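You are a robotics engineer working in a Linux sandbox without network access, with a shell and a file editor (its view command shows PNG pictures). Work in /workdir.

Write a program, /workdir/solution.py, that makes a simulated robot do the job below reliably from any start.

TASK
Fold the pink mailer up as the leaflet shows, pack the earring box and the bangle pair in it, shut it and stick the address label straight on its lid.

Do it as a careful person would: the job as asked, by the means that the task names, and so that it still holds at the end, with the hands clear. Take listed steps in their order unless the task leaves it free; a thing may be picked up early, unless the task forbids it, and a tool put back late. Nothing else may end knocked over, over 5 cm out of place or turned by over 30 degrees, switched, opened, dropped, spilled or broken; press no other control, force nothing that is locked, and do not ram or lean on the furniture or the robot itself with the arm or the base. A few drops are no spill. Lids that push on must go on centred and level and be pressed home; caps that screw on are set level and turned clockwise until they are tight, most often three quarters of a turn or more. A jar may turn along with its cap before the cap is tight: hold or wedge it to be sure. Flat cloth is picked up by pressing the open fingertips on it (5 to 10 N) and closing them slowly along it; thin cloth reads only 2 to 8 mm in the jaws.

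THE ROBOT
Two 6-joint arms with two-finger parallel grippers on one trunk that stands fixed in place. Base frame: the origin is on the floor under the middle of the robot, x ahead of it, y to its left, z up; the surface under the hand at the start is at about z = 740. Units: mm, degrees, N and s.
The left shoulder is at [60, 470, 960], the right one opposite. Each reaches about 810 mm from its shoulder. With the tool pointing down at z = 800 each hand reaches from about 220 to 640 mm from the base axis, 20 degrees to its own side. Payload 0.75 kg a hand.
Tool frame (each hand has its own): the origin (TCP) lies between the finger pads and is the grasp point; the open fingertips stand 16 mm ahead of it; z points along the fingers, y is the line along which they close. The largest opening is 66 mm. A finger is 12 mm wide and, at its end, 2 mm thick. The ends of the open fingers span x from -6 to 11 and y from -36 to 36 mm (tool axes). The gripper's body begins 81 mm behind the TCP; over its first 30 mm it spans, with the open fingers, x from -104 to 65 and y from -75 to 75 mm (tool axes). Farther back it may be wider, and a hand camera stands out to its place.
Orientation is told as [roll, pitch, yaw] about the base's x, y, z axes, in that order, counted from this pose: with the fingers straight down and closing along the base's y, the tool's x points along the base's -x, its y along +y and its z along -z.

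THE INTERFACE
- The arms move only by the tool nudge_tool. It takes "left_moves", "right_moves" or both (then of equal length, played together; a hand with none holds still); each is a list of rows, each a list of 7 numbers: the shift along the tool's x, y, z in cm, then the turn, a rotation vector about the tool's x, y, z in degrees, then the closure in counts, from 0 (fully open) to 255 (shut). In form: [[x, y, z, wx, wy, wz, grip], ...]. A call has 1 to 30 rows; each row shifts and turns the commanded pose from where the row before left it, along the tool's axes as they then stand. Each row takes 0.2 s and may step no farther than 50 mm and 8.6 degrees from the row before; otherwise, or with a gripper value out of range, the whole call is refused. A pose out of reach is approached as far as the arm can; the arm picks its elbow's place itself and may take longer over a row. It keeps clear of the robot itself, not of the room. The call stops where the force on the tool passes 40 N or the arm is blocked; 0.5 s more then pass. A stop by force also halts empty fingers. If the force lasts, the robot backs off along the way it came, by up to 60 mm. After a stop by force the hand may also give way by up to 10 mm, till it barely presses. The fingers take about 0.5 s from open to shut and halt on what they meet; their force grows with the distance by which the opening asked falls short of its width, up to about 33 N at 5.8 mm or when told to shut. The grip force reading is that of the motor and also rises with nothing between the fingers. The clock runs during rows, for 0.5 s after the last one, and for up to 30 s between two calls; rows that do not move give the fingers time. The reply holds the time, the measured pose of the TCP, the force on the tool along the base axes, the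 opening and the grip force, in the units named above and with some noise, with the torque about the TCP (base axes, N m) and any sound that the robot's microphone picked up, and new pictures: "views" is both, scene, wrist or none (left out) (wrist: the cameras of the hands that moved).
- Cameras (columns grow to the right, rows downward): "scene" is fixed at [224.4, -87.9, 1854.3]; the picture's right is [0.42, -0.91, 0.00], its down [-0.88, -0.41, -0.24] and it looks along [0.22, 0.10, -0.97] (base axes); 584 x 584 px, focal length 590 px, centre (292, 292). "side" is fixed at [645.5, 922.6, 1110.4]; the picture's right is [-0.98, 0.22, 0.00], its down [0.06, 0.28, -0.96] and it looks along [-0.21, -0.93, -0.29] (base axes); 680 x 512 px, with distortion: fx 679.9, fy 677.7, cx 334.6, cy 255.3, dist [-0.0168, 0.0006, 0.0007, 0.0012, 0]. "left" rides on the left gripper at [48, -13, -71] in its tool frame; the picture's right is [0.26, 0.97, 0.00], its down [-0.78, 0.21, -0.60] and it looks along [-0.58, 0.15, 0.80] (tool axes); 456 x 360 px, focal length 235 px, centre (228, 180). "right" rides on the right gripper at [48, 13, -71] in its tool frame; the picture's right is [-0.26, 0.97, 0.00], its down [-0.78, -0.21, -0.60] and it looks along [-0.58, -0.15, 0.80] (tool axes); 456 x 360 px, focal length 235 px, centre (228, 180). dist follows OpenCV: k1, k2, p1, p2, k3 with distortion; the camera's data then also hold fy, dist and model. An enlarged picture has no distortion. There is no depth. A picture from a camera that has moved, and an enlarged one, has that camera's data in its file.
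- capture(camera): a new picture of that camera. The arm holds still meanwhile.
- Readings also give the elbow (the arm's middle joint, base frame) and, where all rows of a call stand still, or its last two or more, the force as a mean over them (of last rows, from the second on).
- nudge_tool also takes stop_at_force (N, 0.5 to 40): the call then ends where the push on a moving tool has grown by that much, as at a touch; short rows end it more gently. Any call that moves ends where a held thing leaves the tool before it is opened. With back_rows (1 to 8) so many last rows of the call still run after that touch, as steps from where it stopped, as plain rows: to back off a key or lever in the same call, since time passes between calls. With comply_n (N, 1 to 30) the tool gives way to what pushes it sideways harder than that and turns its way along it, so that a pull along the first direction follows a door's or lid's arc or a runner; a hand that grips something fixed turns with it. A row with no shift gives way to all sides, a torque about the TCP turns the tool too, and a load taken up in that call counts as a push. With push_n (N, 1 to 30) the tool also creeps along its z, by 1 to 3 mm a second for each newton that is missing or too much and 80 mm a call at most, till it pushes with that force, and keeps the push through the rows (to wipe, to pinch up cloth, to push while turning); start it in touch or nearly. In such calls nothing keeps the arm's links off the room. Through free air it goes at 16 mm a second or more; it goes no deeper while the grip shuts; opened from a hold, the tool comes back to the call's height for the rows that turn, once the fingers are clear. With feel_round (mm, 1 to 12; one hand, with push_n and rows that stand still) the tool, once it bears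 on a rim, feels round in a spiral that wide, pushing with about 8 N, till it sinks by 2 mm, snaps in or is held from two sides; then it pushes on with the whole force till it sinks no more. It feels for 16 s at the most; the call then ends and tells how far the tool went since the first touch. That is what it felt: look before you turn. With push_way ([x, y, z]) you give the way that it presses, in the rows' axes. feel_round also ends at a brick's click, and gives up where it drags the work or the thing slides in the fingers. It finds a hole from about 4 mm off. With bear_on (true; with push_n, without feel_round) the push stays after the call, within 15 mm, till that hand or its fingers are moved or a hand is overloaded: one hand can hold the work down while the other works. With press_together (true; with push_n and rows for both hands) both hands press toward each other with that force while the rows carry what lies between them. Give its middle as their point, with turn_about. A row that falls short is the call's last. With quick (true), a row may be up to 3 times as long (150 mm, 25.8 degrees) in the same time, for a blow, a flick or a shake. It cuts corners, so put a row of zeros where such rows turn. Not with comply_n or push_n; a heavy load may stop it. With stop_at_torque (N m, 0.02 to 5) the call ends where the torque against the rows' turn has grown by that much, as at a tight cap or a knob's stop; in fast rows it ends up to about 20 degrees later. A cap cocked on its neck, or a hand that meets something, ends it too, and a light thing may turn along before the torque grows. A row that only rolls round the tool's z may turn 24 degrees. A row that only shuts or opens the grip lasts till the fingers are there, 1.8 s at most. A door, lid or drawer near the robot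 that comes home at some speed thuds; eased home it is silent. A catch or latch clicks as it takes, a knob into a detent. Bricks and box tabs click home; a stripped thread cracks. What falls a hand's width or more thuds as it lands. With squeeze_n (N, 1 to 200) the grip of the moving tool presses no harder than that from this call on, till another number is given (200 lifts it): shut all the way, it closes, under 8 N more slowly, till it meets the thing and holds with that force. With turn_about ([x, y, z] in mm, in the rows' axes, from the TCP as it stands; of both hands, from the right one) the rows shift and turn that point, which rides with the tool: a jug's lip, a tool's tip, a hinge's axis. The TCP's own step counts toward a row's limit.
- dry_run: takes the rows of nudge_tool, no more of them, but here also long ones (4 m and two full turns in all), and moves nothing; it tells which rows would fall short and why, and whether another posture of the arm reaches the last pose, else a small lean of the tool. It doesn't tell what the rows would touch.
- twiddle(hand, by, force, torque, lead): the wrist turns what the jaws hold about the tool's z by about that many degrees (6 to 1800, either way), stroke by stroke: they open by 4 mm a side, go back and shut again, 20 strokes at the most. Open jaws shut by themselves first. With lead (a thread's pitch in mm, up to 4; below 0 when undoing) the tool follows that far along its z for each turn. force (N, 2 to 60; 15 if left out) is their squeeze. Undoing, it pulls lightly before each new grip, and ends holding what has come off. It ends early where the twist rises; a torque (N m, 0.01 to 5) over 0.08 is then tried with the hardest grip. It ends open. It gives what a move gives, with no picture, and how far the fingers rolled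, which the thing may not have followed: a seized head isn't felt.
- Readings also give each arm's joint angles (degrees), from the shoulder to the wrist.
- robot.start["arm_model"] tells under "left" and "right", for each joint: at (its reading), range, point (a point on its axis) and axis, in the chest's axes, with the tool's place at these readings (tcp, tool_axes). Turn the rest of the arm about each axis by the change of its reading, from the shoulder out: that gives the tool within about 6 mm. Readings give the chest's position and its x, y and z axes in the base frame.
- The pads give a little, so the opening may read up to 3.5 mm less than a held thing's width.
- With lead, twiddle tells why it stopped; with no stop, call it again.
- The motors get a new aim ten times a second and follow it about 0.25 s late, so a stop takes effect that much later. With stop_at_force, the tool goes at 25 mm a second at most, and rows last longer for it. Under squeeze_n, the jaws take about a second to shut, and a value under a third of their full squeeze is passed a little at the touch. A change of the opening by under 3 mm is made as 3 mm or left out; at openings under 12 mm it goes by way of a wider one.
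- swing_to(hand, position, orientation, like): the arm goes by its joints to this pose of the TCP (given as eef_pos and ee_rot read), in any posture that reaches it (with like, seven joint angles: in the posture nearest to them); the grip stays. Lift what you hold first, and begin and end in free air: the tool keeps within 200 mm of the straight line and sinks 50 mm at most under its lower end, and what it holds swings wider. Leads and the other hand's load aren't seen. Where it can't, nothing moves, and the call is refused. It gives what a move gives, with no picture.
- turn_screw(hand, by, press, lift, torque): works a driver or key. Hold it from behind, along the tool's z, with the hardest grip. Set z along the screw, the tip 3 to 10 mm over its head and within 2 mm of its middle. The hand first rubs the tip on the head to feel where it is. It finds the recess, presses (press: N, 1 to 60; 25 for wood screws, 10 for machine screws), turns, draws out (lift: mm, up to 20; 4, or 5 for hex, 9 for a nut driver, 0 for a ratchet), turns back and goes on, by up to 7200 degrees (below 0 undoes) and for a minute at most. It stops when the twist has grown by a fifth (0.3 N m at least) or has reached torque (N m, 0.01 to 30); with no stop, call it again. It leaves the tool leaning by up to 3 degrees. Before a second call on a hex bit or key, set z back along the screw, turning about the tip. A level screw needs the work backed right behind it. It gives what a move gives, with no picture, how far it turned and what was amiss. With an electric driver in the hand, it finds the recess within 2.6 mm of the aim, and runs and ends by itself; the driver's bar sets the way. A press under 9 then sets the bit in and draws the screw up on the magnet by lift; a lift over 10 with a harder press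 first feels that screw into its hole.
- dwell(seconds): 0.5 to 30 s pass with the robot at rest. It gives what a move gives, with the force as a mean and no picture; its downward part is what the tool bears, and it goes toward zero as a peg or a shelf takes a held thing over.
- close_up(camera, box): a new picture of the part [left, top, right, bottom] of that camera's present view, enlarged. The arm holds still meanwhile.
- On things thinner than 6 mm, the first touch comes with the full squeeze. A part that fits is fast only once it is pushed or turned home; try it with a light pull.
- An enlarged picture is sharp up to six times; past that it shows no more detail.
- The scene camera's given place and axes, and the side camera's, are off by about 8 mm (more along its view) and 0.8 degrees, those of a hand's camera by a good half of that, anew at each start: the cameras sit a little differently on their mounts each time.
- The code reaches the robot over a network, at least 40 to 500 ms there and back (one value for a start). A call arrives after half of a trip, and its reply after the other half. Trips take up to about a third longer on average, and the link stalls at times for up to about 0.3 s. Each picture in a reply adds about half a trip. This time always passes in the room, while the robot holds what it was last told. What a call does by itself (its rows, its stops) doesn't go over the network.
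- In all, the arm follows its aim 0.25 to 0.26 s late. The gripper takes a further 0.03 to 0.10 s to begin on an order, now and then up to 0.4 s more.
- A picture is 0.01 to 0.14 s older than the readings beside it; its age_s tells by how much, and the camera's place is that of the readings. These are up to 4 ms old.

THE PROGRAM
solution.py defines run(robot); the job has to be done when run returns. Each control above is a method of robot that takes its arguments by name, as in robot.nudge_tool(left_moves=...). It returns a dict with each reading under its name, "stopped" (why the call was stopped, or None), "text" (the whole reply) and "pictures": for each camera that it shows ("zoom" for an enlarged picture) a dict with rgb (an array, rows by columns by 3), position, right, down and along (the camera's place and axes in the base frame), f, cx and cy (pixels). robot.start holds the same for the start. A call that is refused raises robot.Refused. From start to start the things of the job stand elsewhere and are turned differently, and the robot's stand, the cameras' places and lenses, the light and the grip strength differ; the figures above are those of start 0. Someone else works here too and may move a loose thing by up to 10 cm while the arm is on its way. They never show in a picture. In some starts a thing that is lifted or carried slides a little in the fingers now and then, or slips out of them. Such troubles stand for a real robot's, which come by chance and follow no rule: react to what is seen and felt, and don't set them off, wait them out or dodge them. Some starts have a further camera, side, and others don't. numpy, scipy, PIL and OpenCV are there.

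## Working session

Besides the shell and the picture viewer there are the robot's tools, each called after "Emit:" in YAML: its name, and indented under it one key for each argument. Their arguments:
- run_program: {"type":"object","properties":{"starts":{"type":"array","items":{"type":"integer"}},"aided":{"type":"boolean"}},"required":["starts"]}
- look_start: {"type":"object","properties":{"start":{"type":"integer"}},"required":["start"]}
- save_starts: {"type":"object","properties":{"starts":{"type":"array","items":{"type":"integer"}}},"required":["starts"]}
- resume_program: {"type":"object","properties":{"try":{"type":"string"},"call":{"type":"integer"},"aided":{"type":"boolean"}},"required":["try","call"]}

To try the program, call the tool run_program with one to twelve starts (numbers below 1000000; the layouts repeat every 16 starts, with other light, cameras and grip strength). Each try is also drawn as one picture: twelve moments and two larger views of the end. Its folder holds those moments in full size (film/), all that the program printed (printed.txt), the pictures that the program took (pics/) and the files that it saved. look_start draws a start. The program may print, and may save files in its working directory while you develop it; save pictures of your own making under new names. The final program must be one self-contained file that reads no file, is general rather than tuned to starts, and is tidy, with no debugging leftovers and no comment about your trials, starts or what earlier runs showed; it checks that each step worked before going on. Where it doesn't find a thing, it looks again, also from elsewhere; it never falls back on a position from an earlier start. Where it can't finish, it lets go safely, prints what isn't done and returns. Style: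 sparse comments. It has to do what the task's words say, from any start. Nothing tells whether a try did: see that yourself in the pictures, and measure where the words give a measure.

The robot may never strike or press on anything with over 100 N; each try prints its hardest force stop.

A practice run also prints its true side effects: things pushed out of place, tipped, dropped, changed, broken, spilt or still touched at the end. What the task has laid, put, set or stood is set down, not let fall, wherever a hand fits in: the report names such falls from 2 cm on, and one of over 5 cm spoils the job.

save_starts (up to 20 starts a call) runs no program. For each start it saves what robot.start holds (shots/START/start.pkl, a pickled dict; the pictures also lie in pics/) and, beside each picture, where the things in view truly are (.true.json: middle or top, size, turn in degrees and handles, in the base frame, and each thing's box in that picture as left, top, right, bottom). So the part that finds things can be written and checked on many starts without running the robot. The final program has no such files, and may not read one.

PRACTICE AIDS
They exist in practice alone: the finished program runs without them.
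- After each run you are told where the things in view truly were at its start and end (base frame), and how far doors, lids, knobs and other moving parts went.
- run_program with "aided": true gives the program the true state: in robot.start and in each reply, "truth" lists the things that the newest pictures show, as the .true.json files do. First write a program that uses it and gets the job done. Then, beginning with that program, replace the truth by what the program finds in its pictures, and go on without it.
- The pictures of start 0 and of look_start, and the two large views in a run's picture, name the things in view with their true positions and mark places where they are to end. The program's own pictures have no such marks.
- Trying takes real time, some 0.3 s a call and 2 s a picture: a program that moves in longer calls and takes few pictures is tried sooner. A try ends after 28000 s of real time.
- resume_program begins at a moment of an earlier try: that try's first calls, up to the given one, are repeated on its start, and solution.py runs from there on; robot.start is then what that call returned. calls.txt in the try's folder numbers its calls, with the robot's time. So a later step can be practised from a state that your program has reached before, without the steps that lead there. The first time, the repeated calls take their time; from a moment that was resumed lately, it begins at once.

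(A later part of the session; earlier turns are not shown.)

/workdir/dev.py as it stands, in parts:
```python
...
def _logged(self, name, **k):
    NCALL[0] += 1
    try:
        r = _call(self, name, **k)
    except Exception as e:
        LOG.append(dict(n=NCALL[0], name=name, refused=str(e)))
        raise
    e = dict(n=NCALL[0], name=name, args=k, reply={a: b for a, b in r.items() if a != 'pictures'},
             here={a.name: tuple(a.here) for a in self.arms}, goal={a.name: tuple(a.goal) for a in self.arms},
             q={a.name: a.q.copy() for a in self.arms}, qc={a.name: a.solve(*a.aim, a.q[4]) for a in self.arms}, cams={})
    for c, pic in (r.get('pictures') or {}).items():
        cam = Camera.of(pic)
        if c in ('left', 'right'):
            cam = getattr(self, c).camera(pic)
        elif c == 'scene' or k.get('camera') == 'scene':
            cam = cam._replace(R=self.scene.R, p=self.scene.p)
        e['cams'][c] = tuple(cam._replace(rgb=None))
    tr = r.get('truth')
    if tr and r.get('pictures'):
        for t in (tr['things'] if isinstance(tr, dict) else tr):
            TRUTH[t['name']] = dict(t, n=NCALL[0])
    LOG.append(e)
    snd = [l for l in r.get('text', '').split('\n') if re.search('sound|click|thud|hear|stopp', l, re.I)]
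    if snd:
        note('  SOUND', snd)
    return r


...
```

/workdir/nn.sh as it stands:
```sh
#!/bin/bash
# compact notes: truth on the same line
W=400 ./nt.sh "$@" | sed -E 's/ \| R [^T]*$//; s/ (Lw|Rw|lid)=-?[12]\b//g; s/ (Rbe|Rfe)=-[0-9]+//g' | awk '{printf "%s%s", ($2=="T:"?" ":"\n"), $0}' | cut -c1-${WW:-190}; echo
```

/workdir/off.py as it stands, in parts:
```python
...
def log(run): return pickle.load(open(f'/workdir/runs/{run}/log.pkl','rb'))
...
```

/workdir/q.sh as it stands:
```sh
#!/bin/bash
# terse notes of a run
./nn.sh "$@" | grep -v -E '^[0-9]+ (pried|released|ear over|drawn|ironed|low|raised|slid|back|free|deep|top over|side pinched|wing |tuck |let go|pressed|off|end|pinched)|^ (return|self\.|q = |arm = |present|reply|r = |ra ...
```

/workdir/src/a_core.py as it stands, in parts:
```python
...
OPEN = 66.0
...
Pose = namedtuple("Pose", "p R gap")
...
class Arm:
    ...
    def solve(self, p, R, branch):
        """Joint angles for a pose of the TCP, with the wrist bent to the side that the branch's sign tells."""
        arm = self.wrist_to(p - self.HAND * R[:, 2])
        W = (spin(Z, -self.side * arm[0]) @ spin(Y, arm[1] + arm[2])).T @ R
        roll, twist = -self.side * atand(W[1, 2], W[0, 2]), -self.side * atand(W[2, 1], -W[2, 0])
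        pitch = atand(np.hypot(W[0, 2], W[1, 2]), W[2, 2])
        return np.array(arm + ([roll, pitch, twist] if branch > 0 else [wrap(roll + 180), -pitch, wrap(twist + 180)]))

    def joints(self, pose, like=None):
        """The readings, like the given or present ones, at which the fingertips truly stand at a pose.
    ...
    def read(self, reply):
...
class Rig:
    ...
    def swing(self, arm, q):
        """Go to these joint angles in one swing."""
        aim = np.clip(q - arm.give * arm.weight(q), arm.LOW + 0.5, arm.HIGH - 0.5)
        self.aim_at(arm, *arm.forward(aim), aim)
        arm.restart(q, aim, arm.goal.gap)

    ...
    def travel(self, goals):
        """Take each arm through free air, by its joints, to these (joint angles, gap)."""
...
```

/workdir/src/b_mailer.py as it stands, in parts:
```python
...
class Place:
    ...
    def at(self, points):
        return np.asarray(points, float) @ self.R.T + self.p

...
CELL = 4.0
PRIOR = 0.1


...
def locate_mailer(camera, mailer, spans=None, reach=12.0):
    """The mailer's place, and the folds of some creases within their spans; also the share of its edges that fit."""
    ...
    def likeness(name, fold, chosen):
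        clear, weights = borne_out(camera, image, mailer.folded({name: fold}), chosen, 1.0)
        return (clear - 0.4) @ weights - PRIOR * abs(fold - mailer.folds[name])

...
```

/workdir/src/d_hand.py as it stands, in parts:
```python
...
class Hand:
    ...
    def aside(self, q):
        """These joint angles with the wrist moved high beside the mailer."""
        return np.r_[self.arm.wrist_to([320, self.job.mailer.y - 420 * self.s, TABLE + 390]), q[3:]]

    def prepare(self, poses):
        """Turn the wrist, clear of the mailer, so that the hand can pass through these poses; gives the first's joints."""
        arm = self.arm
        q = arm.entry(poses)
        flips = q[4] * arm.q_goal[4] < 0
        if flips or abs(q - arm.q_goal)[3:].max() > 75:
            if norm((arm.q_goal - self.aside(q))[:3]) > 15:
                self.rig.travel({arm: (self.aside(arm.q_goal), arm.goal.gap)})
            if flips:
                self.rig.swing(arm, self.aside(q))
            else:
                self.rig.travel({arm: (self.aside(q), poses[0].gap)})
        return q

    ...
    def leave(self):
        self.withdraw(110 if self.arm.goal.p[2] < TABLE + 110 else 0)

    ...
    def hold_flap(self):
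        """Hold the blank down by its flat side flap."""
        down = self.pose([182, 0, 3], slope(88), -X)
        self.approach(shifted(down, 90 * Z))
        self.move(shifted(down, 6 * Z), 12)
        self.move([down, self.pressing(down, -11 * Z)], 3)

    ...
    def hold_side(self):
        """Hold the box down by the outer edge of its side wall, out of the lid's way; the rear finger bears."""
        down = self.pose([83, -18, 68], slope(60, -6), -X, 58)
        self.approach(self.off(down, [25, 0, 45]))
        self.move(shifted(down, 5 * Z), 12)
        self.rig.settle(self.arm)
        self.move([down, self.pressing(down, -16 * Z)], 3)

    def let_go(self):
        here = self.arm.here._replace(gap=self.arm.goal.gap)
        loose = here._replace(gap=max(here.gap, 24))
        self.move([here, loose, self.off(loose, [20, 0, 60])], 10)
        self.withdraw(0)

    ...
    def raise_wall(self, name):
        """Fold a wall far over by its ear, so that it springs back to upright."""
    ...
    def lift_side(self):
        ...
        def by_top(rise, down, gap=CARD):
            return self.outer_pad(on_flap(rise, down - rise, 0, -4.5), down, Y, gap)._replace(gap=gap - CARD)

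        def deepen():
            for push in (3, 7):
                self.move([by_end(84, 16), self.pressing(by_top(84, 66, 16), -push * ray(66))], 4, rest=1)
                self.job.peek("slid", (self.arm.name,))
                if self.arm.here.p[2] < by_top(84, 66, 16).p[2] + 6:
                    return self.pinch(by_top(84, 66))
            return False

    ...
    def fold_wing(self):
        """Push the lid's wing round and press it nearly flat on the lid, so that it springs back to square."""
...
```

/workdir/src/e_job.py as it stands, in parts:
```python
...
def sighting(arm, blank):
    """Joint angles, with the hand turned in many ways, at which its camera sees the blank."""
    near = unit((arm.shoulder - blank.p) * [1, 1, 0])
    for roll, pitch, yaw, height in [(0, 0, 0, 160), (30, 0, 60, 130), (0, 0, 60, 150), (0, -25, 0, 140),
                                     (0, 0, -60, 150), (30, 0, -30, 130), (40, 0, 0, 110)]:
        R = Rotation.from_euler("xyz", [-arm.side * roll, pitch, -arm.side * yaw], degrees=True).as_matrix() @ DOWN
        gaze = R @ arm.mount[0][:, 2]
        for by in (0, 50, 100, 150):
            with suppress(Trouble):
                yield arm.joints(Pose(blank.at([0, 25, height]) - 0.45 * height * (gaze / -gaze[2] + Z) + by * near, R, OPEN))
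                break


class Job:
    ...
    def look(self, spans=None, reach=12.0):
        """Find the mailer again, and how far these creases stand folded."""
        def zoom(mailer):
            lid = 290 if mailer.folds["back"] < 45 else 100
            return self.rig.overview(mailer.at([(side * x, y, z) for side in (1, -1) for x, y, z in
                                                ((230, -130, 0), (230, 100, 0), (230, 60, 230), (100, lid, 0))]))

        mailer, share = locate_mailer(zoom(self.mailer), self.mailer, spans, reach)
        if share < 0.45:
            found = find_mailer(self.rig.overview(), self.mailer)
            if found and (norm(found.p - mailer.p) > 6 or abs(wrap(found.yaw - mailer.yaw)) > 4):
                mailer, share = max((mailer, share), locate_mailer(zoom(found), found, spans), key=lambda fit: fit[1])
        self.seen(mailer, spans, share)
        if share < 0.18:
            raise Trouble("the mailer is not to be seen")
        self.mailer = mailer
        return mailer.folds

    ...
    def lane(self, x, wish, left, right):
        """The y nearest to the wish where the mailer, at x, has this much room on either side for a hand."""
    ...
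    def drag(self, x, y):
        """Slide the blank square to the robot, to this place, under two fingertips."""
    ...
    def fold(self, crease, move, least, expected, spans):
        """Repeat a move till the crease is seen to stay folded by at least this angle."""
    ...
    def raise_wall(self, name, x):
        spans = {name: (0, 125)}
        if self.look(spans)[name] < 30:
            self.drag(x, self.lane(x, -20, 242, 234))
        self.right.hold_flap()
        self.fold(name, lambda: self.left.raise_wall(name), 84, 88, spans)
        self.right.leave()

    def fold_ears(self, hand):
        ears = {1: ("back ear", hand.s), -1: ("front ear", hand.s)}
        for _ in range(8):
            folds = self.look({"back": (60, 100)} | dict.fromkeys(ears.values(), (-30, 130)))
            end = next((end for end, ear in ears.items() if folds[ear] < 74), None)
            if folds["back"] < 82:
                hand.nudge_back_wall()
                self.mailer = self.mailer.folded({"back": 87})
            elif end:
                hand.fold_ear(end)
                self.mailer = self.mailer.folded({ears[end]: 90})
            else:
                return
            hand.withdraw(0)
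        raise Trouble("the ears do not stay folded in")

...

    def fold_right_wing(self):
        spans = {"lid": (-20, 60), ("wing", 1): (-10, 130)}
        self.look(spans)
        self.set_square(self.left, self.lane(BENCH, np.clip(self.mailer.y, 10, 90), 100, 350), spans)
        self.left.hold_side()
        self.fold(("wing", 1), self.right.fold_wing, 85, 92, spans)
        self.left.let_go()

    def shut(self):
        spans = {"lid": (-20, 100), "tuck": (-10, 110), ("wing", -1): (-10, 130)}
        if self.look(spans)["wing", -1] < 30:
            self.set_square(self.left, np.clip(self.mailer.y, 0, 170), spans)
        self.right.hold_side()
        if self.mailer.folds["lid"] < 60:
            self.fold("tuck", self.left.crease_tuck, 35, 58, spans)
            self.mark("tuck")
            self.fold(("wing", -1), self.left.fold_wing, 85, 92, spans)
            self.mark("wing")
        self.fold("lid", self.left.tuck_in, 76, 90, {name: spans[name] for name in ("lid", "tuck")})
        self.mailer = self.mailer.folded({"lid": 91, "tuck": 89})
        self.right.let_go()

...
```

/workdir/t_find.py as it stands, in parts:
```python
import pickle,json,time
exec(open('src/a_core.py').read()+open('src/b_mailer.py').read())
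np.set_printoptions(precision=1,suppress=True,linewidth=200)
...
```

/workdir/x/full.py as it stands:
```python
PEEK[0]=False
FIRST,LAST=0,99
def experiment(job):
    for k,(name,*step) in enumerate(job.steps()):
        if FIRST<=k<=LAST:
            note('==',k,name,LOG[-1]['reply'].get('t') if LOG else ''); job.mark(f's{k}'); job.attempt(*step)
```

```bash
cd /workdir && python3 - <<'EOF'
from off import *
for run in ['056_start0','057_start3','057_start15','058_start37','059_start30']:
    L=log(run); print(run); t=0
    for p,e in zip(L,L[1:]):
        t=p.get('reply',{}).get('t',t)
        if e['name']=='swing_to' and 'args' in e and 'q' in p:
            h=e['args']['hand']
            if abs(e['q'][h]-p['q'][h]).max()>20 and e['n']>3: print('  ',e['n'],h,np.round(p['q'][h]),np.round(e['q'][h]),round(e['reply']['t']-t,1), 'other',np.round(p['here']['left' if h=='right' else 'right'][0]))
EOF
```

```text
056_start0
   88 left [ 14. -11. 128.  69.  42. -28.] [  14.  -11.  128. -111.  -40.  152.] 4.6 other [ 297. -197.  744.]
   105 left [ 14. -11. 128. -90. -54.  29.] [ 14. -11. 129.  57.  30.  -9.] 5.3 other [ 359. -425.  918.]
   184 left [ 15. -11. 128. 139.  27.  96.] [  15.  -11.  128. -136.  -42.    3.] 9.1 other [311. -57. 786.]
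   199 left [  16.  -11.  128. -103.  -36.  -31.] [  16.  -11.  128.   18.   37. -153.] 6.1 other [311. -57. 785.]
   254 right [ 25.  -8. 125.  46.  28.  98.] [ 25.  -8. 125. -99. -45. -37.] 4.1 other [309. 103. 786.]
   273 right [  25.   -8.  125. -103.  -36.  -28.] [  25.   -7.  125.   16.   35. -149.] 6.0 other [309. 104. 785.]
   412 left [-11. -12. 129.  41.  42.  91.] [-11. -12. 129. -81. -83.  32.] 4.3 other [354.  19. 808.]
   434 left [ -11.  -11.  129.  -99.  -63. -139.] [-11. -11. 129.  17.  69. 126.] 8.1 other [354.  18. 807.]
057_start3
   85 left [ 14. -11. 128.  75.  38. -30.] [  15.  -11.  128. -105.  -41.  150.] 4.4 other [ 305. -201.  743.]
   104 left [ 14. -11. 128. -82. -55.  25.] [ 15. -11. 128.  60.  27. -10.] 4.5 other [ 356. -421.  916.]
   156 left [ 16. -11. 128. 144.  24.  93.] [  16.  -11.  128. -132.  -44.    1.] 8.5 other [306. -58. 786.]
   171 left [ 16. -10. 127. -99. -38. -33.] [  16.  -10.  128.   22.   34. -155.] 5.3 other [306. -58. 786.]
   191 left [  16.  -11.  127.    3.   63. -129.] [  16.  -11.  127. -133.  -39.   16.] 3.5 other [306. -59. 786.]
   226 right [ 21.  -9. 126. 146.  22.  94.] [  21.   -9.  126. -147.  -30.   29.] 8.7 other [308.  83. 788.]
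   235 right [  22.   -9.  126. -101.  -36.  -28.] [  22.   -9.  127.   20.   35. -150.] 4.7 other [308.  84. 788.]
   271 left [  -1.  -13.  129. -126.  -32.  -87.] [  -0.  -12.  130.  -15.   51. -113.] 4.2 other [ 294. -378.  914.]
   384 left [ -5. -13. 130.  42.  48.  80.] [ -4. -12. 129. -86. -90.  38.] 3.9 other [294.  -4. 807.]
   397 left [ -4. -12. 130. -88. -92. -29.] [ -4. -12. 129.  69.  78.  53.] 7.1 other [294.  -4. 807.]
057_start15
   56 left [ 36.  -1. 117.  -1.  86. -11.] [  36.   -2.  118. -154.  -51. -143.] 4.3 other [ 278. -510. 1020.]
   66 left [  28.   -6.  123. -140.  -29. -159.] [ 29.  -5. 122.  33.  40.  26.] 4.4 other [ 396. -504.  927.]
   124 left [ 28.  -6. 123.  67.  37. -17.] [  29.   -7.  123. -113.  -37.  163.] 4.3 other [ 306. -274.  744.]
   143 left [ 29.  -6. 123. -81. -48.  32.] [ 29.  -5. 122.  49.  28.   6.] 4.1 other [ 371. -507.  919.]
   186 left [ 36.  -2. 118.  72.  26.  87.] [  36.   -2.  118. -104.  -42.  -22.] 6.2 other [ 314. -173.  785.]
   211 left [  36.   -1.  117. -111.  -33.  -11.] [  36.   -1.  117.   13.   43. -138.] 5.5 other [ 314. -174.  786.]
   270 right [  9. -12. 129. 140.  26.  95.] [   9.  -12.  129. -141.  -31.   20.] 8.0 other [314.  29. 785.]
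   279 right [ 10. -12. 129. -99. -41. -34.] [  10.  -12.  130.   23.   32. -157.] 5.4 other [314.  29. 784.]
   300 right [  10.  -12.  129.    2.   59. -129.] [  10.  -12.  130. -132.  -43.   14.] 4.2 other [315.  30. 784.]
   427 right [   3.  -12.  130. -173.  -88.   56.] [ 13. -12. 129. 107.  46.  39.] 6.2 other [393.  92. 804.]
   446 left [  9. -12. 129.  35.  56.  88.] [  9. -12. 129. -88. -88.  52.] 3.6 other [343. -63. 808.]
   459 left [  9. -12. 129. -89. -89. -15.] [  9. -12. 129.  65.  82.  69.] 6.0 other [343. -64. 807.]
058_start37
   90 left [  5. -12. 130.  69.  40. -34.] [   5.  -13.  129. -111.  -45.  146.] 4.4 other [ 301. -157.  743.]
   108 left [  5. -12. 129. -93. -60.  24.] [  6. -12. 129.  58.  28. -18.] 4.8 other [ 348. -368.  915.]
   162 left [  7. -12. 129. 137.  29.  91.] [   7.  -12.  129. -135.  -46.   -4.] 8.5 other [301. -16. 785.]
   177 left [   6.  -12.  129. -102.  -41.  -39.] [   6.  -12.  130.   20.   31. -161.] 5.3 other [300. -16. 785.]
   199 left [   7.  -12.  129.   -2.   58. -131.] [   7.  -13.  130. -136.  -42.   10.] 3.5 other [301. -16. 785.]
   226 right [ 32.  -5. 121.  43.  32. 113.] [ 31.  -5. 121. -96. -39. -28.] 3.6 other [306. 143. 785.]
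   245 right [  31.   -5.  121. -102.  -30.  -16.] [  31.   -4.  121.   18.   42. -138.] 5.3 other [306. 144. 784.]
   288 left [  -7.  -13.  130. -131.  -34.  -91.] [ -6. -13. 129. -24.  44. -58.] 3.0 other [ 280. -356.  918.]
   362 right [  26.   -7.  124.    2.   78. -118.] [  36.   -1.  118.  -91.  -48. -116.] 3.6 other [342. 220. 811.]
   380 left [-19.  -9. 126.  39.  45.  85.] [-19. -10. 127. -90. -91.  32.] 3.6 other [340.  56. 806.]
   403 left [ -19.   -9.  127. -107.  -72. -141.] [-19. -10. 127.  17.  65. 118.] 7.3 other [340.  55. 806.]
   421 right [  35.   -1.  117. -150.  -44.  -50.] [ 36.  -1. 118.   2.  88.  -8.] 4.7 other [449. 605. 967.]
   425 right [ 35.  -1. 118.   2.  88.  -8.] [ 36.  -2. 118. -78. -72.  96.] 4.0 other [448. 605. 967.]
059_start30
   79 left [ 15. -11. 128.  73.  38. -28.] [  15.  -11.  129. -107.  -38.  151.] 4.3 other [ 303. -201.  744.]
   97 left [ 15. -11. 129. -83. -53.  25.] [ 16. -11. 128.  57.  27.  -8.] 4.1 other [ 357. -423.  919.]
   152 left [  3. -12. 129. 133.  31.  95.] [   2.  -13.  129. -135.  -47.   -6.] 7.2 other [318.   2. 784.]
   167 left [   2.  -12.  129. -104.  -41.  -37.] [   3.  -13.  129.   21.   33. -163.] 4.7 other [317.   2. 784.]
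   186 left [   2.  -12.  129.   -1.   59. -132.] [   3.  -13.  130. -135.  -42.    9.] 3.9 other [318.   2. 784.]
   229 right [ 34.  -3. 120.  40.  32. 110.] [  34.   -3.  120. -102.  -41.  -27.] 5.1 other [309. 156. 786.]
   248 right [  34.   -3.  119. -108.  -32.  -16.] [  34.   -3.  119.   15.   43. -142.] 4.7 other [308. 157. 786.]
   294 left [  -7.  -12.  129. -130.  -33.  -89.] [ -8. -12. 129. -24.  43. -88.] 2.8 other [ 281. -360.  919.]
   366 right [  38.    0.  116.    1.   76. -124.] [  38.   -0.  116.  -93.  -49. -118.] 3.2 other [344. 238. 809.]
   377 right [  39.    0.  116.  -84.  -42. -125.] [ 39.   0. 115.  87.  49.  61.] 6.7 other [344. 240. 808.]
   395 left [-22.  -9. 125.  39.  48.  84.] [-22.  -9. 126. -91. -90.  33.] 3.8 other [346.  72. 808.]
   416 left [ -22.   -9.  126. -108.  -72. -139.] [-21.  -9. 126.  18.  67. 118.] 6.2 other [346.  70. 807.]
   438 right [ 38.  -0. 116.   1.  87. -13.] [ 38.  -0. 116. -93. -76. 107.] 3.9 other [457. 612. 971.]
```

```bash
cd /workdir && python3 - <<'EOF'
def sub(p,*pairs):
    s=open(p).read()
    for a,b in pairs:
        assert s.count(a)==1,(p,a,s.count(a))
        s=s.replace(a,b)
    open(p,'w').write(s)
sub('src/b_mailer.py',('PRIOR = 0.1\n',''),('PRIOR * abs','0.1 * abs'))
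sub('dev.py',("qc={a.name: a.solve(*a.aim, a.q[4]) for a in self.arms}, ",""))
sub('src/d_hand.py',("for push in (3, 7):","for push in (6, 10):"),("by_top(84, 66, 16).p[2] + 6:","by_top(84, 66, 16).p[2] + 5:"),
("""            if flips:
                self.rig.swing(arm, self.aside(q))
            else:
""","""            if flips:
                self.flip(self.aside(q))
            else:
"""),
("""    def prepare(self, poses):""","""    def flip(self, q):
        \"\"\"Swing the wrist over to its other bend; where no way is found, roll it round first.\"\"\"
        try:
            self.rig.swing(self.arm, q)
        except Trouble:
            self.rig.travel({self.arm: (np.r_[q[:4], self.arm.q_goal[4], q[5]], self.arm.goal.gap)})
            self.rig.swing(self.arm, q)

    def prepare(self, poses):"""))
sub('src/e_job.py',
("""                yield arm.joints(Pose(blank.at([0, 25, height]) - 0.45 * height * (gaze / -gaze[2] + Z) + by * near, R, OPEN))
                break
""","""                q = arm.joints(Pose(blank.at([0, 25, height]) - 0.45 * height * (gaze / -gaze[2] + Z) + by * near, R, OPEN))
                if q[2] > 28:
                    yield q
                    break
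"""),
("""        mailer, share = locate_mailer(zoom(self.mailer), self.mailer, spans, reach)
        if share < 0.45:""","""        if self.mailer.folds["back"] > 45 and self.mailer.folds["outer", -1] < 80:
            spans = {"back": (60, 100)} | (spans or {})
        mailer, share = locate_mailer(zoom(self.mailer), self.mailer, spans, reach)
        if share < 0.66:"""),
("if share < 0.18:","if share < 0.33:"),
("""        spans = {name: (0, 125)}
        if self.look(spans)[name] < 30:
            self.drag(x, self.lane(x, -20, 242, 234))
        self.right.hold_flap()
        self.fold(name, lambda: self.left.raise_wall(name), 84, 88, spans)
        self.right.leave()
""","""        def move():
            self.right.hold_flap()
            self.left.raise_wall(name)
            self.right.leave()

        spans = {name: (0, 125)} | {(name + " ear", s): (-30, 30) for s in (1, -1)}
        if self.look(spans)[name] < 30:
            self.drag(x, self.lane(x, -20, 242, 234))
        self.fold(name, move, 75, 87, spans)
"""),
("""self.look({"back": (60, 100)} | dict.fromkeys(ears.values(), (-30, 130)))""","""self.look(dict.fromkeys(ears.values(), (-30, 130)))"""),
("""        self.left.hold_side()
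        self.fold(("wing", 1), self.right.fold_wing, 85, 92, spans)
        self.left.let_go()
""","""        self.fold(("wing", 1), move, 82, 92, spans)
"""),
("""    def fold_right_wing(self):
""","""    def fold_right_wing(self):
        def move():
            self.left.hold_side()
            self.right.fold_wing()
            self.left.let_go()

"""),
("self.left.fold_wing, 85, 92","self.left.fold_wing, 82, 92"),
("self.left.tuck_in, 76, 90","self.left.tuck_in, 74, 90"),
)
EOF
grep -n "qc" *.py | head -5; python3 t14.py 2 9 12 14 && python3 build.py x/full.py
```

```text
solution.py:1695:             q={a.name: a.q.copy() for a in self.arms}, qc={a.name: a.solve(*a.aim, a.q[4]) for a in self.arms}, cams={})
t3.py:11:        try: qc=a.solve(*e['cmd'][h],a.q)
t3.py:16:        if abs(qc-a.q).max()<2: D.append(qc-a.q);T.append(tau);G.append(a.weight(a.q))
t4.py:7:        if 'qc' not in e or e['reply']['stopped']: continue
t4.py:11:        d=e['qc'][h]-q+a.give*a.weight(q)
2 [-20. -18. -18.  73.  73.  73. 105.] t=859 sw=12 [389.0, -361.0, 815.0] -53.0
    s5 lid 11 ['pack:self.put(shape)', 'put:hand.move(route[1:], 12)']
9 [-20. -20. -20.  62.  62.  62.  94.] t=859 sw=13 [372.0, -315.0, 815.0] -104.0
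12 [-42. -42. -42.  20.  20.  20.  20.] t=840 sw=12 [332.0, -434.0, 815.0] -100.0
14 [-20.  39.  39.  80.  80.  80. 155.] t=871 sw=15 [398.0, -256.0, 815.0] -89.0
```

Emit:
run_program:
  starts: [60,15,2,9]
  aided: true

```text
start 60: the program ran to its end; ended at 1289 s after 539 calls; force stops 1, the hardest at 40 N; side effects: none; picture: runs/060_start60/film.png
truly, at the start (base frame, mm): pink mailer middle [327.0, -100.0, 741.0], turned -82.0 degrees; earring box middle [389.0, 270.0, 760.0], turned 100.0 degrees; pink mailer inside top [331.0, -100.0, 743.0], turned -82.0 degrees; bangle pair middle [494.0, 279.0, 761.0], turned 94.0 degrees; address label middle [332.0, -434.0, 815.0], turned -100.0 degrees; pink mailer left inner wall middle [300.0, 82.0, 741.0], turned to -0.0 degrees (shut 90.0, open 0.0); pink mailer left wall top middle [305.0, 48.0, 741.0], turned to -0.0 degrees (shut 90.0, open 0.0); pink mailer left outer wall middle [310.0, 13.0, 741.0], turned to -0.0 degrees (shut 90.0, open 0.0); pink mailer left back ear middle [392.0, 13.0, 741.0], turned to 0.0 degrees (shut 90.0, open 0.0); pink mailer right outer wall middle [343.0, -214.0, 741.0], turned to -0.0 degrees (shut 90.0, open 0.0); pink mailer front wall middle [245.0, -112.0, 741.0], turned to 0.0 degrees (shut 90.0, open 0.0); pink mailer right front ear middle [261.0, -214.0, 741.0], turned to -0.0 degrees (shut 90.0, open 0.0); pink mailer back wall middle [409.0, -88.0, 741.0], turned to -0.0 degrees (shut 90.0, open 0.0); pink mailer right wall top middle [348.0, -249.0, 741.0], turned to -0.0 degrees (shut 90.0, open 0.0); pink mailer right back ear middle [422.0, -190.0, 741.0], turned to 0.0 degrees (shut 90.0, open 0.0); pink mailer left lid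 wing middle [475.0, 18.0, 741.0], turned to 0.0 degrees (shut 90.0, open 0.0)
truly, at the end (base frame, mm): pink mailer middle [367.0, 18.0, 741.0], turned -88.0 degrees; earring box middle [378.0, -20.0, 752.0], turned 98.0 degrees; pink mailer inside top [371.0, 18.0, 743.0], turned -88.0 degrees; bangle pair middle [372.0, 49.0, 753.0], turned 25.0 degrees; address label middle [332.0, -434.0, 815.0], turned -100.0 degrees; label feeder middle [379.0, -442.0, 777.0], turned -100.0 degrees; order board middle [444.0, 275.0, 745.0], turned 95.0 degrees; pink mailer right wall top middle [369.0, -62.0, 805.0], turned to 82.9 degrees (shut 90.0, open 0.0); pink mailer right outer wall middle [369.0, -65.0, 773.0], turned to 89.6 degrees (shut 90.0, open 0.0); pink mailer right front ear middle [340.0, -63.0, 772.0], turned to 89.9 degrees (shut 90.0, open 0.0); pink mailer right inner wall middle [369.0, -58.0, 775.0], turned to 96.4 degrees (shut 90.0, open 0.0); pink mailer right lid wing middle [371.0, -53.0, 779.0], turned to 91.2 degrees (shut 90.0, open 0.0); pink mailer right back ear middle [398.0, -61.0, 771.0], turned to 89.9 degrees (shut 90.0, open 0.0); pink mailer lid middle [367.0, 18.0, 802.0], turned to 91.4 degrees (shut 90.0, open 0.0); pink mailer left wall top middle [364.0, 98.0, 805.0], turned to 84.6 degrees (shut 90.0, open 0.0); pink mailer tuck flap middle [318.0, 17.0, 772.0], turned to 88.2 degrees (shut 90.0, open 0.0)
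truly, parts that move: pink mailer left inner wall turns from 90 (shut) to 0 (open) degrees: -0 at the start, -9.3 to 102.4 on the way, 96.1 at the end; pink mailer left wall top turns from 90 (shut) to 0 (open) degrees: -0 at the start, -14.7 to 98.4 on the way, 84.6 at the end; pink mailer left outer wall turns from 90 (shut) to 0 (open) degrees: -0 at the start, -0.1 to 90.5 on the way, 89.6 at the end; pink mailer left back ear turns from 90 (shut) to 0 (open) degrees: 0 at the start, -38.8 to 165.6 on the way, 89.5 at the end; pink mailer right outer wall turns from 90 (shut) to 0 (open) degrees: -0 at the start, -5.3 to 90.5 on the way, 89.6 at the end; pink mailer front wall turns from 90 (shut) to 0 (open) degrees: 0 at the start, -0.1 to 148 on the way, 89.3 at the end; pink mailer right front ear turns from 90 (shut) to 0 (open) degrees: -0 at the start, -35.6 to 166.2 on the way, 89.9 at the end; pink mailer back wall turns from 90 (shut) to 0 (open) degrees: -0 at the start, -0 to 146.7 on the way, 91 at the end
 else ''); job.mark(f's{k}'); job.attempt(*step)
                                                                                   ~~~~~~~~~~~^^^^^^^
  File "solution.py", line 1283, in attempt
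    return step(*arguments)
  File "solution.py", line 1616, in shut
    self.fold("lid", self.left.tuck_in, 74, 90, {name: spans[name] for name in ("lid", "tuck")})
    ~~~~~~~~~^^^^^^^^^^^^^^^^^^^^^^^^^^^^^^^^^^^^^^^^^^^^^^^^^^^^^^^^^^^^^^^^^^^^^^^^^^^^^^^^^^^
  File "solution.py", line 1430, in fold
    raise Trouble("a crease does not stay folded")
<run_path>.Trouble: a crease does not stay folded

start 15: the program ran to its end; ended at 1018 s after 455 calls; force stops 0; side effects: none; picture: runs/060_start15/film.png
truly, at the start (base frame, mm): pink mailer middle [382.0, -136.0, 741.0], turned -109.0 degrees; earring box middle [479.0, 177.0, 760.0], turned -115.0 degrees; pink mailer inside top [386.0, -137.0, 743.0], turned -109.0 degrees; bangle pair middle [388.0, 230.0, 761.0], turned -121.0 degrees; address label middle [429.0, -462.0, 815.0], turned -115.0 degrees; pink mailer right back ear middle [427.0, -259.0, 741.0], turned to 0.0 degrees (shut 90.0, open 0.0); pink mailer right outer wall middle [345.0, -245.0, 741.0], turned to -0.0 degrees (shut 90.0, open 0.0); pink mailer right lid wing middle [507.0, -278.0, 741.0], turned to 0.0 degrees (shut 90.0, open 0.0); pink mailer right wall top middle [334.0, -278.0, 741.0], turned to -0.0 degrees (shut 90.0, open 0.0); pink mailer back wall middle [461.0, -162.0, 741.0], turned to -0.0 degrees (shut 90.0, open 0.0); pink mailer right inner wall middle [323.0, -310.0, 741.0], turned to -0.0 degrees (shut 90.0, open 0.0); pink mailer lid middle [538.0, -188.0, 741.0], turned to -0.0 degrees (shut 90.0, open 0.0); pink mailer left front ear middle [338.0, -12.0, 741.0], turned to -0.0 degrees (shut 90.0, open 0.0); pink mailer right front ear middle [272.0, -207.0, 741.0], turned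 to -0.0 degrees (shut 90.0, open 0.0); pink mailer left inner wall middle [441.0, 39.0, 741.0], turned to -0.0 degrees (shut 90.0, open 0.0); order board middle [431.0, 205.0, 745.0], turned -121.0 degrees
truly, at the end (base frame, mm): pink mailer middle [289.0, -13.0, 742.0], turned -53.0 degrees; earring box middle [332.0, -32.0, 752.0], turned -53.0 degrees; pink mailer inside top [293.0, -11.0, 743.0], turned -53.0 degrees; bangle pair middle [284.0, 23.0, 754.0], turned -88.0 degrees; address label middle [429.0, -462.0, 815.0], turned -115.0 degrees; label feeder middle [473.0, -482.0, 777.0], turned -115.0 degrees; order board middle [431.0, 205.0, 745.0], turned -121.0 degrees; pink mailer right lid wing middle [330.0, -72.0, 819.0], turned to 91.4 degrees (shut 90.0, open 0.0); pink mailer right wall top middle [337.0, -77.0, 805.0], turned to 81.7 degrees (shut 90.0, open 0.0); pink mailer right front ear middle [314.0, -94.0, 771.0], turned to 89.8 degrees (shut 90.0, open 0.0); pink mailer right outer wall middle [339.0, -80.0, 773.0], turned to 89.6 degrees (shut 90.0, open 0.0); pink mailer right inner wall middle [335.0, -74.0, 775.0], turned to 97.6 degrees (shut 90.0, open 0.0); pink mailer tuck flap middle [247.0, -44.0, 859.0], turned to 60.7 degrees (shut 90.0, open 0.0); pink mailer right back ear middle [360.0, -60.0, 771.0], turned to 90.0 degrees (shut 90.0, open 0.0); pink mailer front wall middle [248.0, -44.0, 773.0], turned to 90.5 degrees (shut 90.0, open 0.0); pink mailer lid middle [299.0, -6.0, 837.0], turned to 48.8 degrees (shut 90.0, open 0.0)
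truly, parts that move: pink mailer right back ear turns from 90 (shut) to 0 (open) degrees: 0 at the start, -21.5 to 167.7 on the way, 90 at the end; pink mailer right outer wall turns from 90 (shut) to 0 (open) degrees: -0 at the start, -3.6 to 90.6 on the way, 89.6 at the end; pink mailer right lid wing turns from 90 (shut) to 0 (open) degrees: 0 at the start, 0 to 170.8 on the way, 91.4 at the end; pink mailer right wall top turns from 90 (shut) to 0 (open) degrees: -0 at the start, -8.6 to 99.5 on the way, 81.7 at the end; pink mailer back wall turns from 90 (shut) to 0 (open) degrees: -0 at the start, -0.6 to 145.7 on the way, 91.2 at the end; pink mailer right inner wall turns from 90 (shut) to 0 (open) degrees: -0 at the start, -9.4 to 109.2 on the way, 97.6 at the end; pink mailer lid turns from 90 (shut) to 0 (open) degrees: -0 at the start, -3.7 to 85.6 on the way, 48.8 at the end; pink mailer left front ear turns from 90 (shut) to 0 (open) degrees: -0 at the start, -44 to 159.8 on the way, 89.5 at the end
n.py", line 859, in move
    self.rig.move({self.arm: way}, step=step, **options)
    ~~~~~~~~~~~~~^^^^^^^^^^^^^^^^^^^^^^^^^^^^^^^^^^^^^^^
  File "solution.py", line 340, in move
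    self.play({arm: track[1:] + track[-1:] * rest for arm, track in tracks.items()}, **options)
    ~~~~~~~~~^^^^^^^^^^^^^^^^^^^^^^^^^^^^^^^^^^^^^^^^^^^^^^^^^^^^^^^^^^^^^^^^^^^^^^^^^^^^^^^^^^
  File "solution.py", line 1910, in _checked
    return _play(self, tracks, **k)
  File "solution.py", line 320, in play
    raise Trouble(f"the arm was stopped: {reply['stopped']}")
<run_path>.Trouble: the arm was stopped: None

start 2: the program ran to its end; ended at 967 s after 442 calls; force stops 0; side effects: none; picture: runs/060_start2/film.png
truly, at the start (base frame, mm): pink mailer middle [357.0, 43.0, 741.0], turned -62.0 degrees; earring box middle [422.0, 333.0, 760.0], turned 138.0 degrees; pink mailer inside top [361.0, 45.0, 743.0], turned -62.0 degrees; bangle pair middle [500.0, 403.0, 761.0], turned 132.0 degrees; address label middle [389.0, -361.0, 815.0], turned -53.0 degrees; order board middle [463.0, 369.0, 745.0], turned 132.0 degrees; pink mailer left lid wing middle [458.0, 204.0, 741.0], turned to 0.0 degrees (shut 90.0, open 0.0); pink mailer front wall middle [285.0, 4.0, 741.0], turned to 0.0 degrees (shut 90.0, open 0.0); pink mailer right front ear middle [334.0, -86.0, 741.0], turned to -0.0 degrees (shut 90.0, open 0.0); pink mailer left back ear middle [381.0, 172.0, 741.0], turned to 0.0 degrees (shut 90.0, open 0.0); pink mailer right outer wall middle [412.0, -58.0, 741.0], turned to -0.0 degrees (shut 90.0, open 0.0); pink mailer left front ear middle [237.0, 95.0, 741.0], turned to -0.0 degrees (shut 90.0, open 0.0); pink mailer right wall top middle [428.0, -89.0, 741.0], turned to -0.0 degrees (shut 90.0, open 0.0); pink mailer left inner wall middle [271.0, 205.0, 741.0], turned to -0.0 degrees (shut 90.0, open 0.0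); pink mailer tuck flap middle [571.0, 157.0, 741.0], turned to -0.0 degrees (shut 90.0, open 0.0); pink mailer left wall top middle [287.0, 175.0, 741.0], turned to -0.0 degrees (shut 90.0, open 0.0)
truly, at the end (base frame, mm): pink mailer middle [258.0, 17.0, 741.0], turned -81.0 degrees; earring box middle [279.0, -11.0, 752.0], turned 17.0 degrees; pink mailer inside top [262.0, 18.0, 743.0], turned -81.0 degrees; bangle pair middle [264.0, 60.0, 753.0], turned 93.0 degrees; address label middle [389.0, -361.0, 815.0], turned -53.0 degrees; label feeder middle [427.0, -332.0, 777.0], turned -53.0 degrees; pink mailer right lid wing middle [267.0, -54.0, 821.0], turned to 90.9 degrees (shut 90.0, open 0.0); pink mailer right wall top middle [270.0, -62.0, 805.0], turned to 82.8 degrees (shut 90.0, open 0.0); pink mailer right outer wall middle [271.0, -65.0, 773.0], turned to 89.6 degrees (shut 90.0, open 0.0); pink mailer right front ear middle [242.0, -66.0, 772.0], turned to 89.6 degrees (shut 90.0, open 0.0); pink mailer right inner wall middle [270.0, -58.0, 775.0], turned to 96.4 degrees (shut 90.0, open 0.0); pink mailer right back ear middle [298.0, -57.0, 771.0], turned to 89.9 degrees (shut 90.0, open 0.0); order board middle [463.0, 369.0, 745.0], turned 132.0 degrees; pink mailer tuck flap middle [215.0, 10.0, 891.0], turned to -4.3 degrees (shut 90.0, open 0.0); pink mailer lid middle [271.0, 19.0, 838.0], turned to 47.0 degrees (shut 90.0, open 0.0); pink mailer front wall middle [207.0, 9.0, 773.0], turned to 90.0 degrees (shut 90.0, open 0.0)
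truly, parts that move: pink mailer left lid wing turns from 90 (shut) to 0 (open) degrees: 0 at the start, -29 to 33.4 on the way, -8.2 at the end; pink mailer front wall turns from 90 (shut) to 0 (open) degrees: 0 at the start, 0 to 148.1 on the way, 90 at the end; pink mailer right front ear turns from 90 (shut) to 0 (open) degrees: -0 at the start, -35.5 to 162.5 on the way, 89.6 at the end; pink mailer left back ear turns from 90 (shut) to 0 (open) degrees: 0 at the start, -38.2 to 169.2 on the way, 89.5 at the end; pink mailer right outer wall turns from 90 (shut) to 0 (open) degrees: -0 at the start, -9.1 to 90.5 on the way, 89.6 at the end; pink mailer left front ear turns from 90 (shut) to 0 (open) degrees: -0 at the start, -43.4 to 165.1 on the way, 89.5 at the end; pink mailer right wall top turns from 90 (shut) to 0 (open) degrees: -0 at the start, -3.8 to 98.7 on the way, 82.8 at the end; pink mailer left inner wall turns from 90 (shut) to 0 (open) degrees: -0 at the start, -10.9 to 100.1 on the way, 85.9 at the end
n.py", line 859, in move
    self.rig.move({self.arm: way}, step=step, **options)
    ~~~~~~~~~~~~~^^^^^^^^^^^^^^^^^^^^^^^^^^^^^^^^^^^^^^^
  File "solution.py", line 340, in move
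    self.play({arm: track[1:] + track[-1:] * rest for arm, track in tracks.items()}, **options)
    ~~~~~~~~~^^^^^^^^^^^^^^^^^^^^^^^^^^^^^^^^^^^^^^^^^^^^^^^^^^^^^^^^^^^^^^^^^^^^^^^^^^^^^^^^^^
  File "solution.py", line 1910, in _checked
    return _play(self, tracks, **k)
  File "solution.py", line 320, in play
    raise Trouble(f"the arm was stopped: {reply['stopped']}")
<run_path>.Trouble: the arm was stopped: None

start 9: the program ran to its end; ended at 1215 s after 509 calls; force stops 0; side effects: none; picture: runs/060_start9/film.png
truly, at the start (base frame, mm): pink mailer middle [270.0, 81.0, 741.0], turned -93.0 degrees; earring box middle [455.0, 411.0, 760.0], turned -32.0 degrees; pink mailer inside top [274.0, 81.0, 743.0], turned -93.0 degrees; bangle pair middle [390.0, 328.0, 761.0], turned -38.0 degrees; address label middle [372.0, -315.0, 815.0], turned -104.0 degrees; order board middle [421.0, 367.0, 745.0], turned -38.0 degrees; pink mailer left inner wall middle [280.0, 264.0, 741.0], turned to -0.0 degrees (shut 90.0, open 0.0); pink mailer left back ear middle [357.0, 178.0, 741.0], turned to 0.0 degrees (shut 90.0, open 0.0); pink mailer left wall top middle [278.0, 230.0, 741.0], turned to -0.0 degrees (shut 90.0, open 0.0); pink mailer left lid wing middle [439.0, 166.0, 741.0], turned to 0.0 degrees (shut 90.0, open 0.0); pink mailer left outer wall middle [276.0, 196.0, 741.0], turned to -0.0 degrees (shut 90.0, open 0.0); pink mailer right outer wall middle [263.0, -34.0, 741.0], turned to -0.0 degrees (shut 90.0, open 0.0); pink mailer right wall top middle [261.0, -69.0, 741.0], turned to -0.0 degrees (shut 90.0, open 0.0); pink mailer right back ear middle [345.0, -26.0, 741.0], turned to 0.0 degrees (shut 90.0, open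 0.0); pink mailer right inner wall middle [259.0, -103.0, 741.0], turned to -0.0 degrees (shut 90.0, open 0.0); pink mailer right front ear middle [182.0, -17.0, 741.0], turned to -0.0 degrees (shut 90.0, open 0.0)
truly, at the end (base frame, mm): pink mailer middle [363.0, 94.0, 741.0], turned -88.0 degrees; earring box middle [376.0, 58.0, 752.0], turned -88.0 degrees; pink mailer inside top [367.0, 94.0, 743.0], turned -88.0 degrees; bangle pair middle [371.0, 126.0, 753.0], turned -54.0 degrees; address label middle [372.0, -315.0, 815.0], turned -104.0 degrees; label feeder middle [418.0, -327.0, 777.0], turned -104.0 degrees; order board middle [421.0, 367.0, 745.0], turned -38.0 degrees; pink mailer right wall top middle [367.0, 14.0, 805.0], turned to 82.6 degrees (shut 90.0, open 0.0); pink mailer right front ear middle [338.0, 13.0, 772.0], turned to 90.0 degrees (shut 90.0, open 0.0); pink mailer right outer wall middle [367.0, 10.0, 773.0], turned to 89.6 degrees (shut 90.0, open 0.0); pink mailer right inner wall middle [367.0, 18.0, 775.0], turned to 96.7 degrees (shut 90.0, open 0.0); pink mailer right lid wing middle [368.0, 23.0, 779.0], turned to 92.7 degrees (shut 90.0, open 0.0); pink mailer right back ear middle [395.0, 15.0, 771.0], turned to 90.0 degrees (shut 90.0, open 0.0); pink mailer lid middle [364.0, 94.0, 802.0], turned to 91.4 degrees (shut 90.0, open 0.0); pink mailer front wall middle [312.0, 92.0, 773.0], turned to 89.3 degrees (shut 90.0, open 0.0); pink mailer tuck flap middle [315.0, 92.0, 772.0], turned to 88.2 degrees (shut 90.0, open 0.0)
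truly, parts that move: pink mailer left inner wall turns from 90 (shut) to 0 (open) degrees: -0 at the start, -11.7 to 108.4 on the way, 97.5 at the end; pink mailer left back ear turns from 90 (shut) to 0 (open) degrees: 0 at the start, -41.2 to 161.3 on the way, 89.5 at the end; pink mailer left wall top turns from 90 (shut) to 0 (open) degrees: -0 at the start, -14.2 to 99.1 on the way, 83 at the end; pink mailer left lid wing turns from 90 (shut) to 0 (open) degrees: 0 at the start, -9.6 to 170.2 on the way, 93.5 at the end; pink mailer left outer wall turns from 90 (shut) to 0 (open) degrees: -0 at the start, -0 to 90.5 on the way, 89.6 at the end; pink mailer right outer wall turns from 90 (shut) to 0 (open) degrees: -0 at the start, -14.6 to 90.5 on the way, 89.6 at the end; pink mailer right wall top turns from 90 (shut) to 0 (open) degrees: -0 at the start, -4 to 99.4 on the way, 82.6 at the end; pink mailer right back ear turns from 90 (shut) to 0 (open) degrees: 0 at the start, -28.8 to 163.5 on the way, 90 at the end
 else ''); job.mark(f's{k}'); job.attempt(*step)
                                                                                   ~~~~~~~~~~~^^^^^^^
  File "solution.py", line 1283, in attempt
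    return step(*arguments)
  File "solution.py", line 1616, in shut
    self.fold("lid", self.left.tuck_in, 74, 90, {name: spans[name] for name in ("lid", "tuck")})
    ~~~~~~~~~^^^^^^^^^^^^^^^^^^^^^^^^^^^^^^^^^^^^^^^^^^^^^^^^^^^^^^^^^^^^^^^^^^^^^^^^^^^^^^^^^^^
  File "solution.py", line 1430, in fold
    raise Trouble("a crease does not stay folded")
<run_path>.Trouble: a crease does not stay folded
```

```bash
cd /workdir; for r in 060_start9 060_start60; do echo "#### $r"; n=$(grep '^s7 ' runs/$r/states.txt | cut -d' ' -f2); ./q.sh $r $n 999 | cut -c1-150; done
```

```text
#### 060_start9
318 == 7 fold the lid's right wing 689.8
319 look 364 63 -89.6 s=0.79 Rw=7 T: Rw=7 
332 look 363 95 -89.6 s=0.80 lid=0 Rw=8 T: Rw=7 
347 look 362 96 -90.0 s=0.81 Rw=94 T: Rw=93 
347 == 8 shut the lid None
348 look 363 95 -89.9 s=0.80 tuck=-1 Lw=-0 T: Rw=93 
363 look 363 95 -90.1 s=0.87 tuck=61 T: Rw=93 tuck=61 
372 look 364 94 -90.4 s=0.88 lid=0 tuck=60 Lw=95 T: Lw=94 Rw=93 tuck=60 
385 look 363 96 -90.2 s=0.75 lid=39 tuck=60 T: Lw=94 lid=92 Rw=93 tuck=88 
397 look 363 95 -90.2 s=0.75 lid=42 tuck=60 T: Lw=94 lid=92 Rw=93 tuck=88 
409 look 364 95 -90.2 s=0.74 lid=42 tuck=60 T: Lw=94 lid=92 Rw=93 tuck=88 
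409 TROUBLE Traceback (most recent call last):
<run_path>.Trouble: a crease does not stay folded
416 look 365 95 -89.4 s=0.73 lid=41 tuck=60 Lw=102 T: lid=91 Rw=93 tuck=88 
432 look 365 95 -89.4 s=0.77 lid=42 tuck=60 T: Lw=94 lid=92 Rw=93 tuck=88 
444 look 366 94 -89.4 s=0.77 lid=42 tuck=60 T: Lw=94 lid=92 Rw=93 tuck=88 
456 look 366 94 -89.4 s=0.77 lid=42 tuck=60 T: Lw=94 lid=92 Rw=93 tuck=88 
456 TROUBLE Traceback (most recent call last):
<run_path>.Trouble: a crease does not stay folded
463 look 368 95 -88.4 s=0.73 lid=39 tuck=60 Lw=106 T: lid=91 Rw=93 tuck=88 
479 look 368 94 -88.4 s=0.77 lid=37 tuck=60 T: Lw=94 lid=92 Rw=93 tuck=88 
491 look 368 93 -88.5 s=0.78 lid=37 tuck=60 T: Lw=94 lid=92 Rw=93 tuck=88 
503 look 369 93 -88.5 s=0.77 lid=37 tuck=60 T: Lw=94 lid=92 Rw=93 tuck=88 
503 TROUBLE Traceback (most recent call last):
<run_path>.Trouble: a crease does not stay folded
509 Traceback (most recent call last):
<run_path>.Trouble: a crease does not stay folded
#### 060_start60
356 == 7 fold the lid's right wing 770.2
357 look 361 21 -89.2 s=0.77 lid=3 Rw=4
375 look 361 21 -89.6 s=0.79 Rw=93 T: Rw=92 
375 == 8 shut the lid None
376 look 361 21 -89.7 s=0.79 tuck=-1 Lw=0 T: Rw=92 
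392 look 362 22 -90.2 s=0.86 lid=3 tuck=64 Lw=3 T: Rw=92 tuck=60 
401 look 361 22 -90.0 s=0.89 tuck=59 Lw=95 T: Lw=93 Rw=92 tuck=60 
414 look 360 23 -89.9 s=0.76 lid=43 tuck=59 T: Lw=93 lid=92 Rw=92 tuck=88 
426 look 360 22 -89.9 s=0.75 lid=43 tuck=59 T: Lw=93 lid=92 Rw=91 tuck=88 
438 look 361 22 -89.9 s=0.75 lid=43 tuck=59 T: Lw=93 lid=92 Rw=91 tuck=88 
438 TROUBLE Traceback (most recent call last):
<run_path>.Trouble: a crease does not stay folded
445 look 361 21 -89.4 s=0.73 lid=40 tuck=59 Lw=98 T: lid=91 Rw=91 
461 look 362 23 -89.2 s=0.78 lid=43 tuck=52 T: Lw=93 lid=92 Rw=91 tuck=88 
473 look 362 22 -89.1 s=0.78 lid=41 tuck=52 T: Lw=93 lid=92 Rw=91 tuck=88 
485 look 363 22 -88.9 s=0.78 lid=41 tuck=52 T: Lw=93 lid=92 Rw=91 tuck=88 
485 TROUBLE Traceback (most recent call last):
<run_path>.Trouble: a crease does not stay folded
492 look 364 20 -88.5 s=0.74 lid=44 tuck=52 Lw=100 T: lid=91 Rw=91 tuck=88 
509 look 364 21 -88.4 s=0.78 lid=43 tuck=52 T: Lw=93 lid=92 Rw=91 tuck=88 
521 look 364 21 -88.4 s=0.80 lid=44 tuck=52 T: Lw=93 lid=92 Rw=91 tuck=88 
533 look 364 21 -88.4 s=0.77 lid=44 tuck=52 T: Lw=93 lid=92 Rw=91 tuck=88 
533 TROUBLE Traceback (most recent call last):
<run_path>.Trouble: a crease does not stay folded
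539 Traceback (most recent call last):
<run_path>.Trouble: a crease does not stay folded
```

```bash
cd /workdir && for r in 060_start15 060_start2; do echo "#### $r"; n=$(grep '^s7 ' runs/$r/states.txt | cut -d' ' -f2); ./q.sh $r $n 999 | cut -c1-170; done
```

```text
#### 060_start15
359 == 7 fold the lid's right wing 791.6
360 look 365 -41 -89.9 s=0.78 Rw=3
374 look 368 9 -89.7 s=0.79 Rw=3
388 look 368 9 -90.1 s=0.81 lid=0 Rw=95 T: Rw=92 
388 == 8 shut the lid None
389 look 368 9 -90.1 s=0.81 lid=0 tuck=0 Lw=-0 T: Rw=92 
403 look 369 9 -90.6 s=0.92 tuck=67 T: Rw=92 tuck=62 
414 look 349 12 -77.3 s=0.92 lid=3 tuck=65 Lw=12 T: Rw=92 tuck=61 
425 look 319 17 -59.9 s=0.91 lid=3 tuck=65 Lw=14 T: Rw=92 tuck=60 
425 TROUBLE Traceback (most recent call last):
<run_path>.Trouble: the mailer has shifted
432 look 317 17 -60.9 s=0.87 lid=3 tuck=65 Lw=14 T: Lw=9 Rw=92 tuck=60 
436 TROUBLE _front
<run_path>.Trouble: the arm was stopped: None
437  TIGHT {'plate left': -6}
438  TIGHT {'plate left': 0}
445 look 256 -39 -42.9 s=0.47 lid=11 tuck=76 Lw=5 T: lid=49 Rw=91 tuck=59 
447 TROUBLE _front
<run_path>.Trouble: the arm was stopped: None
455 Traceback (most recent call last):
 hand.hold_front()
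<run_path>.Trouble: the arm was stopped: None
#### 060_start2
343 == 7 fold the lid's right wing 735.8
344 look 364 72 -89.8 s=0.75 Rw=4
358 look 365 100 -89.1 s=0.76 Rw=4
373 look 365 100 -89.5 s=0.77 lid=0 Rw=92 T: Rw=91 
373 == 8 shut the lid None
374 look 365 100 -89.5 s=0.76 lid=0 tuck=-1 Lw=-0 T: Rw=91 
391 look 366 100 -90.4 s=0.87 tuck=67 T: Rw=91 tuck=61 
400 look 357 108 -77.4 s=0.72 lid=11 tuck=57 Lw=80 T: Rw=91 tuck=60 
411 look 319 108 -62.9 s=0.85 lid=3 tuck=64 Lw=21 T: Rw=91 tuck=59 
411 TROUBLE Traceback (most recent call last):
<run_path>.Trouble: the mailer has shifted
418 look 319 107 -63.8 s=0.88 lid=3 tuck=63 Lw=19 T: Lw=14 Rw=91 tuck=59 
421 TROUBLE _front
<run_path>.Trouble: the arm was stopped: None
422  TIGHT {'plate left': 1}
423  TIGHT {'plate left': 1}
430 look 283 67 -46.4 s=0.70 lid=34 tuck=57 Lw=8 T: lid=47 Rw=91 tuck=-6 
433  TIGHT {'plate left': -27}
434 TROUBLE _front
<run_path>.Trouble: the arm was stopped: None
442 Traceback (most recent call last):
 hand.hold_front()
<run_path>.Trouble: the arm was stopped: None
```

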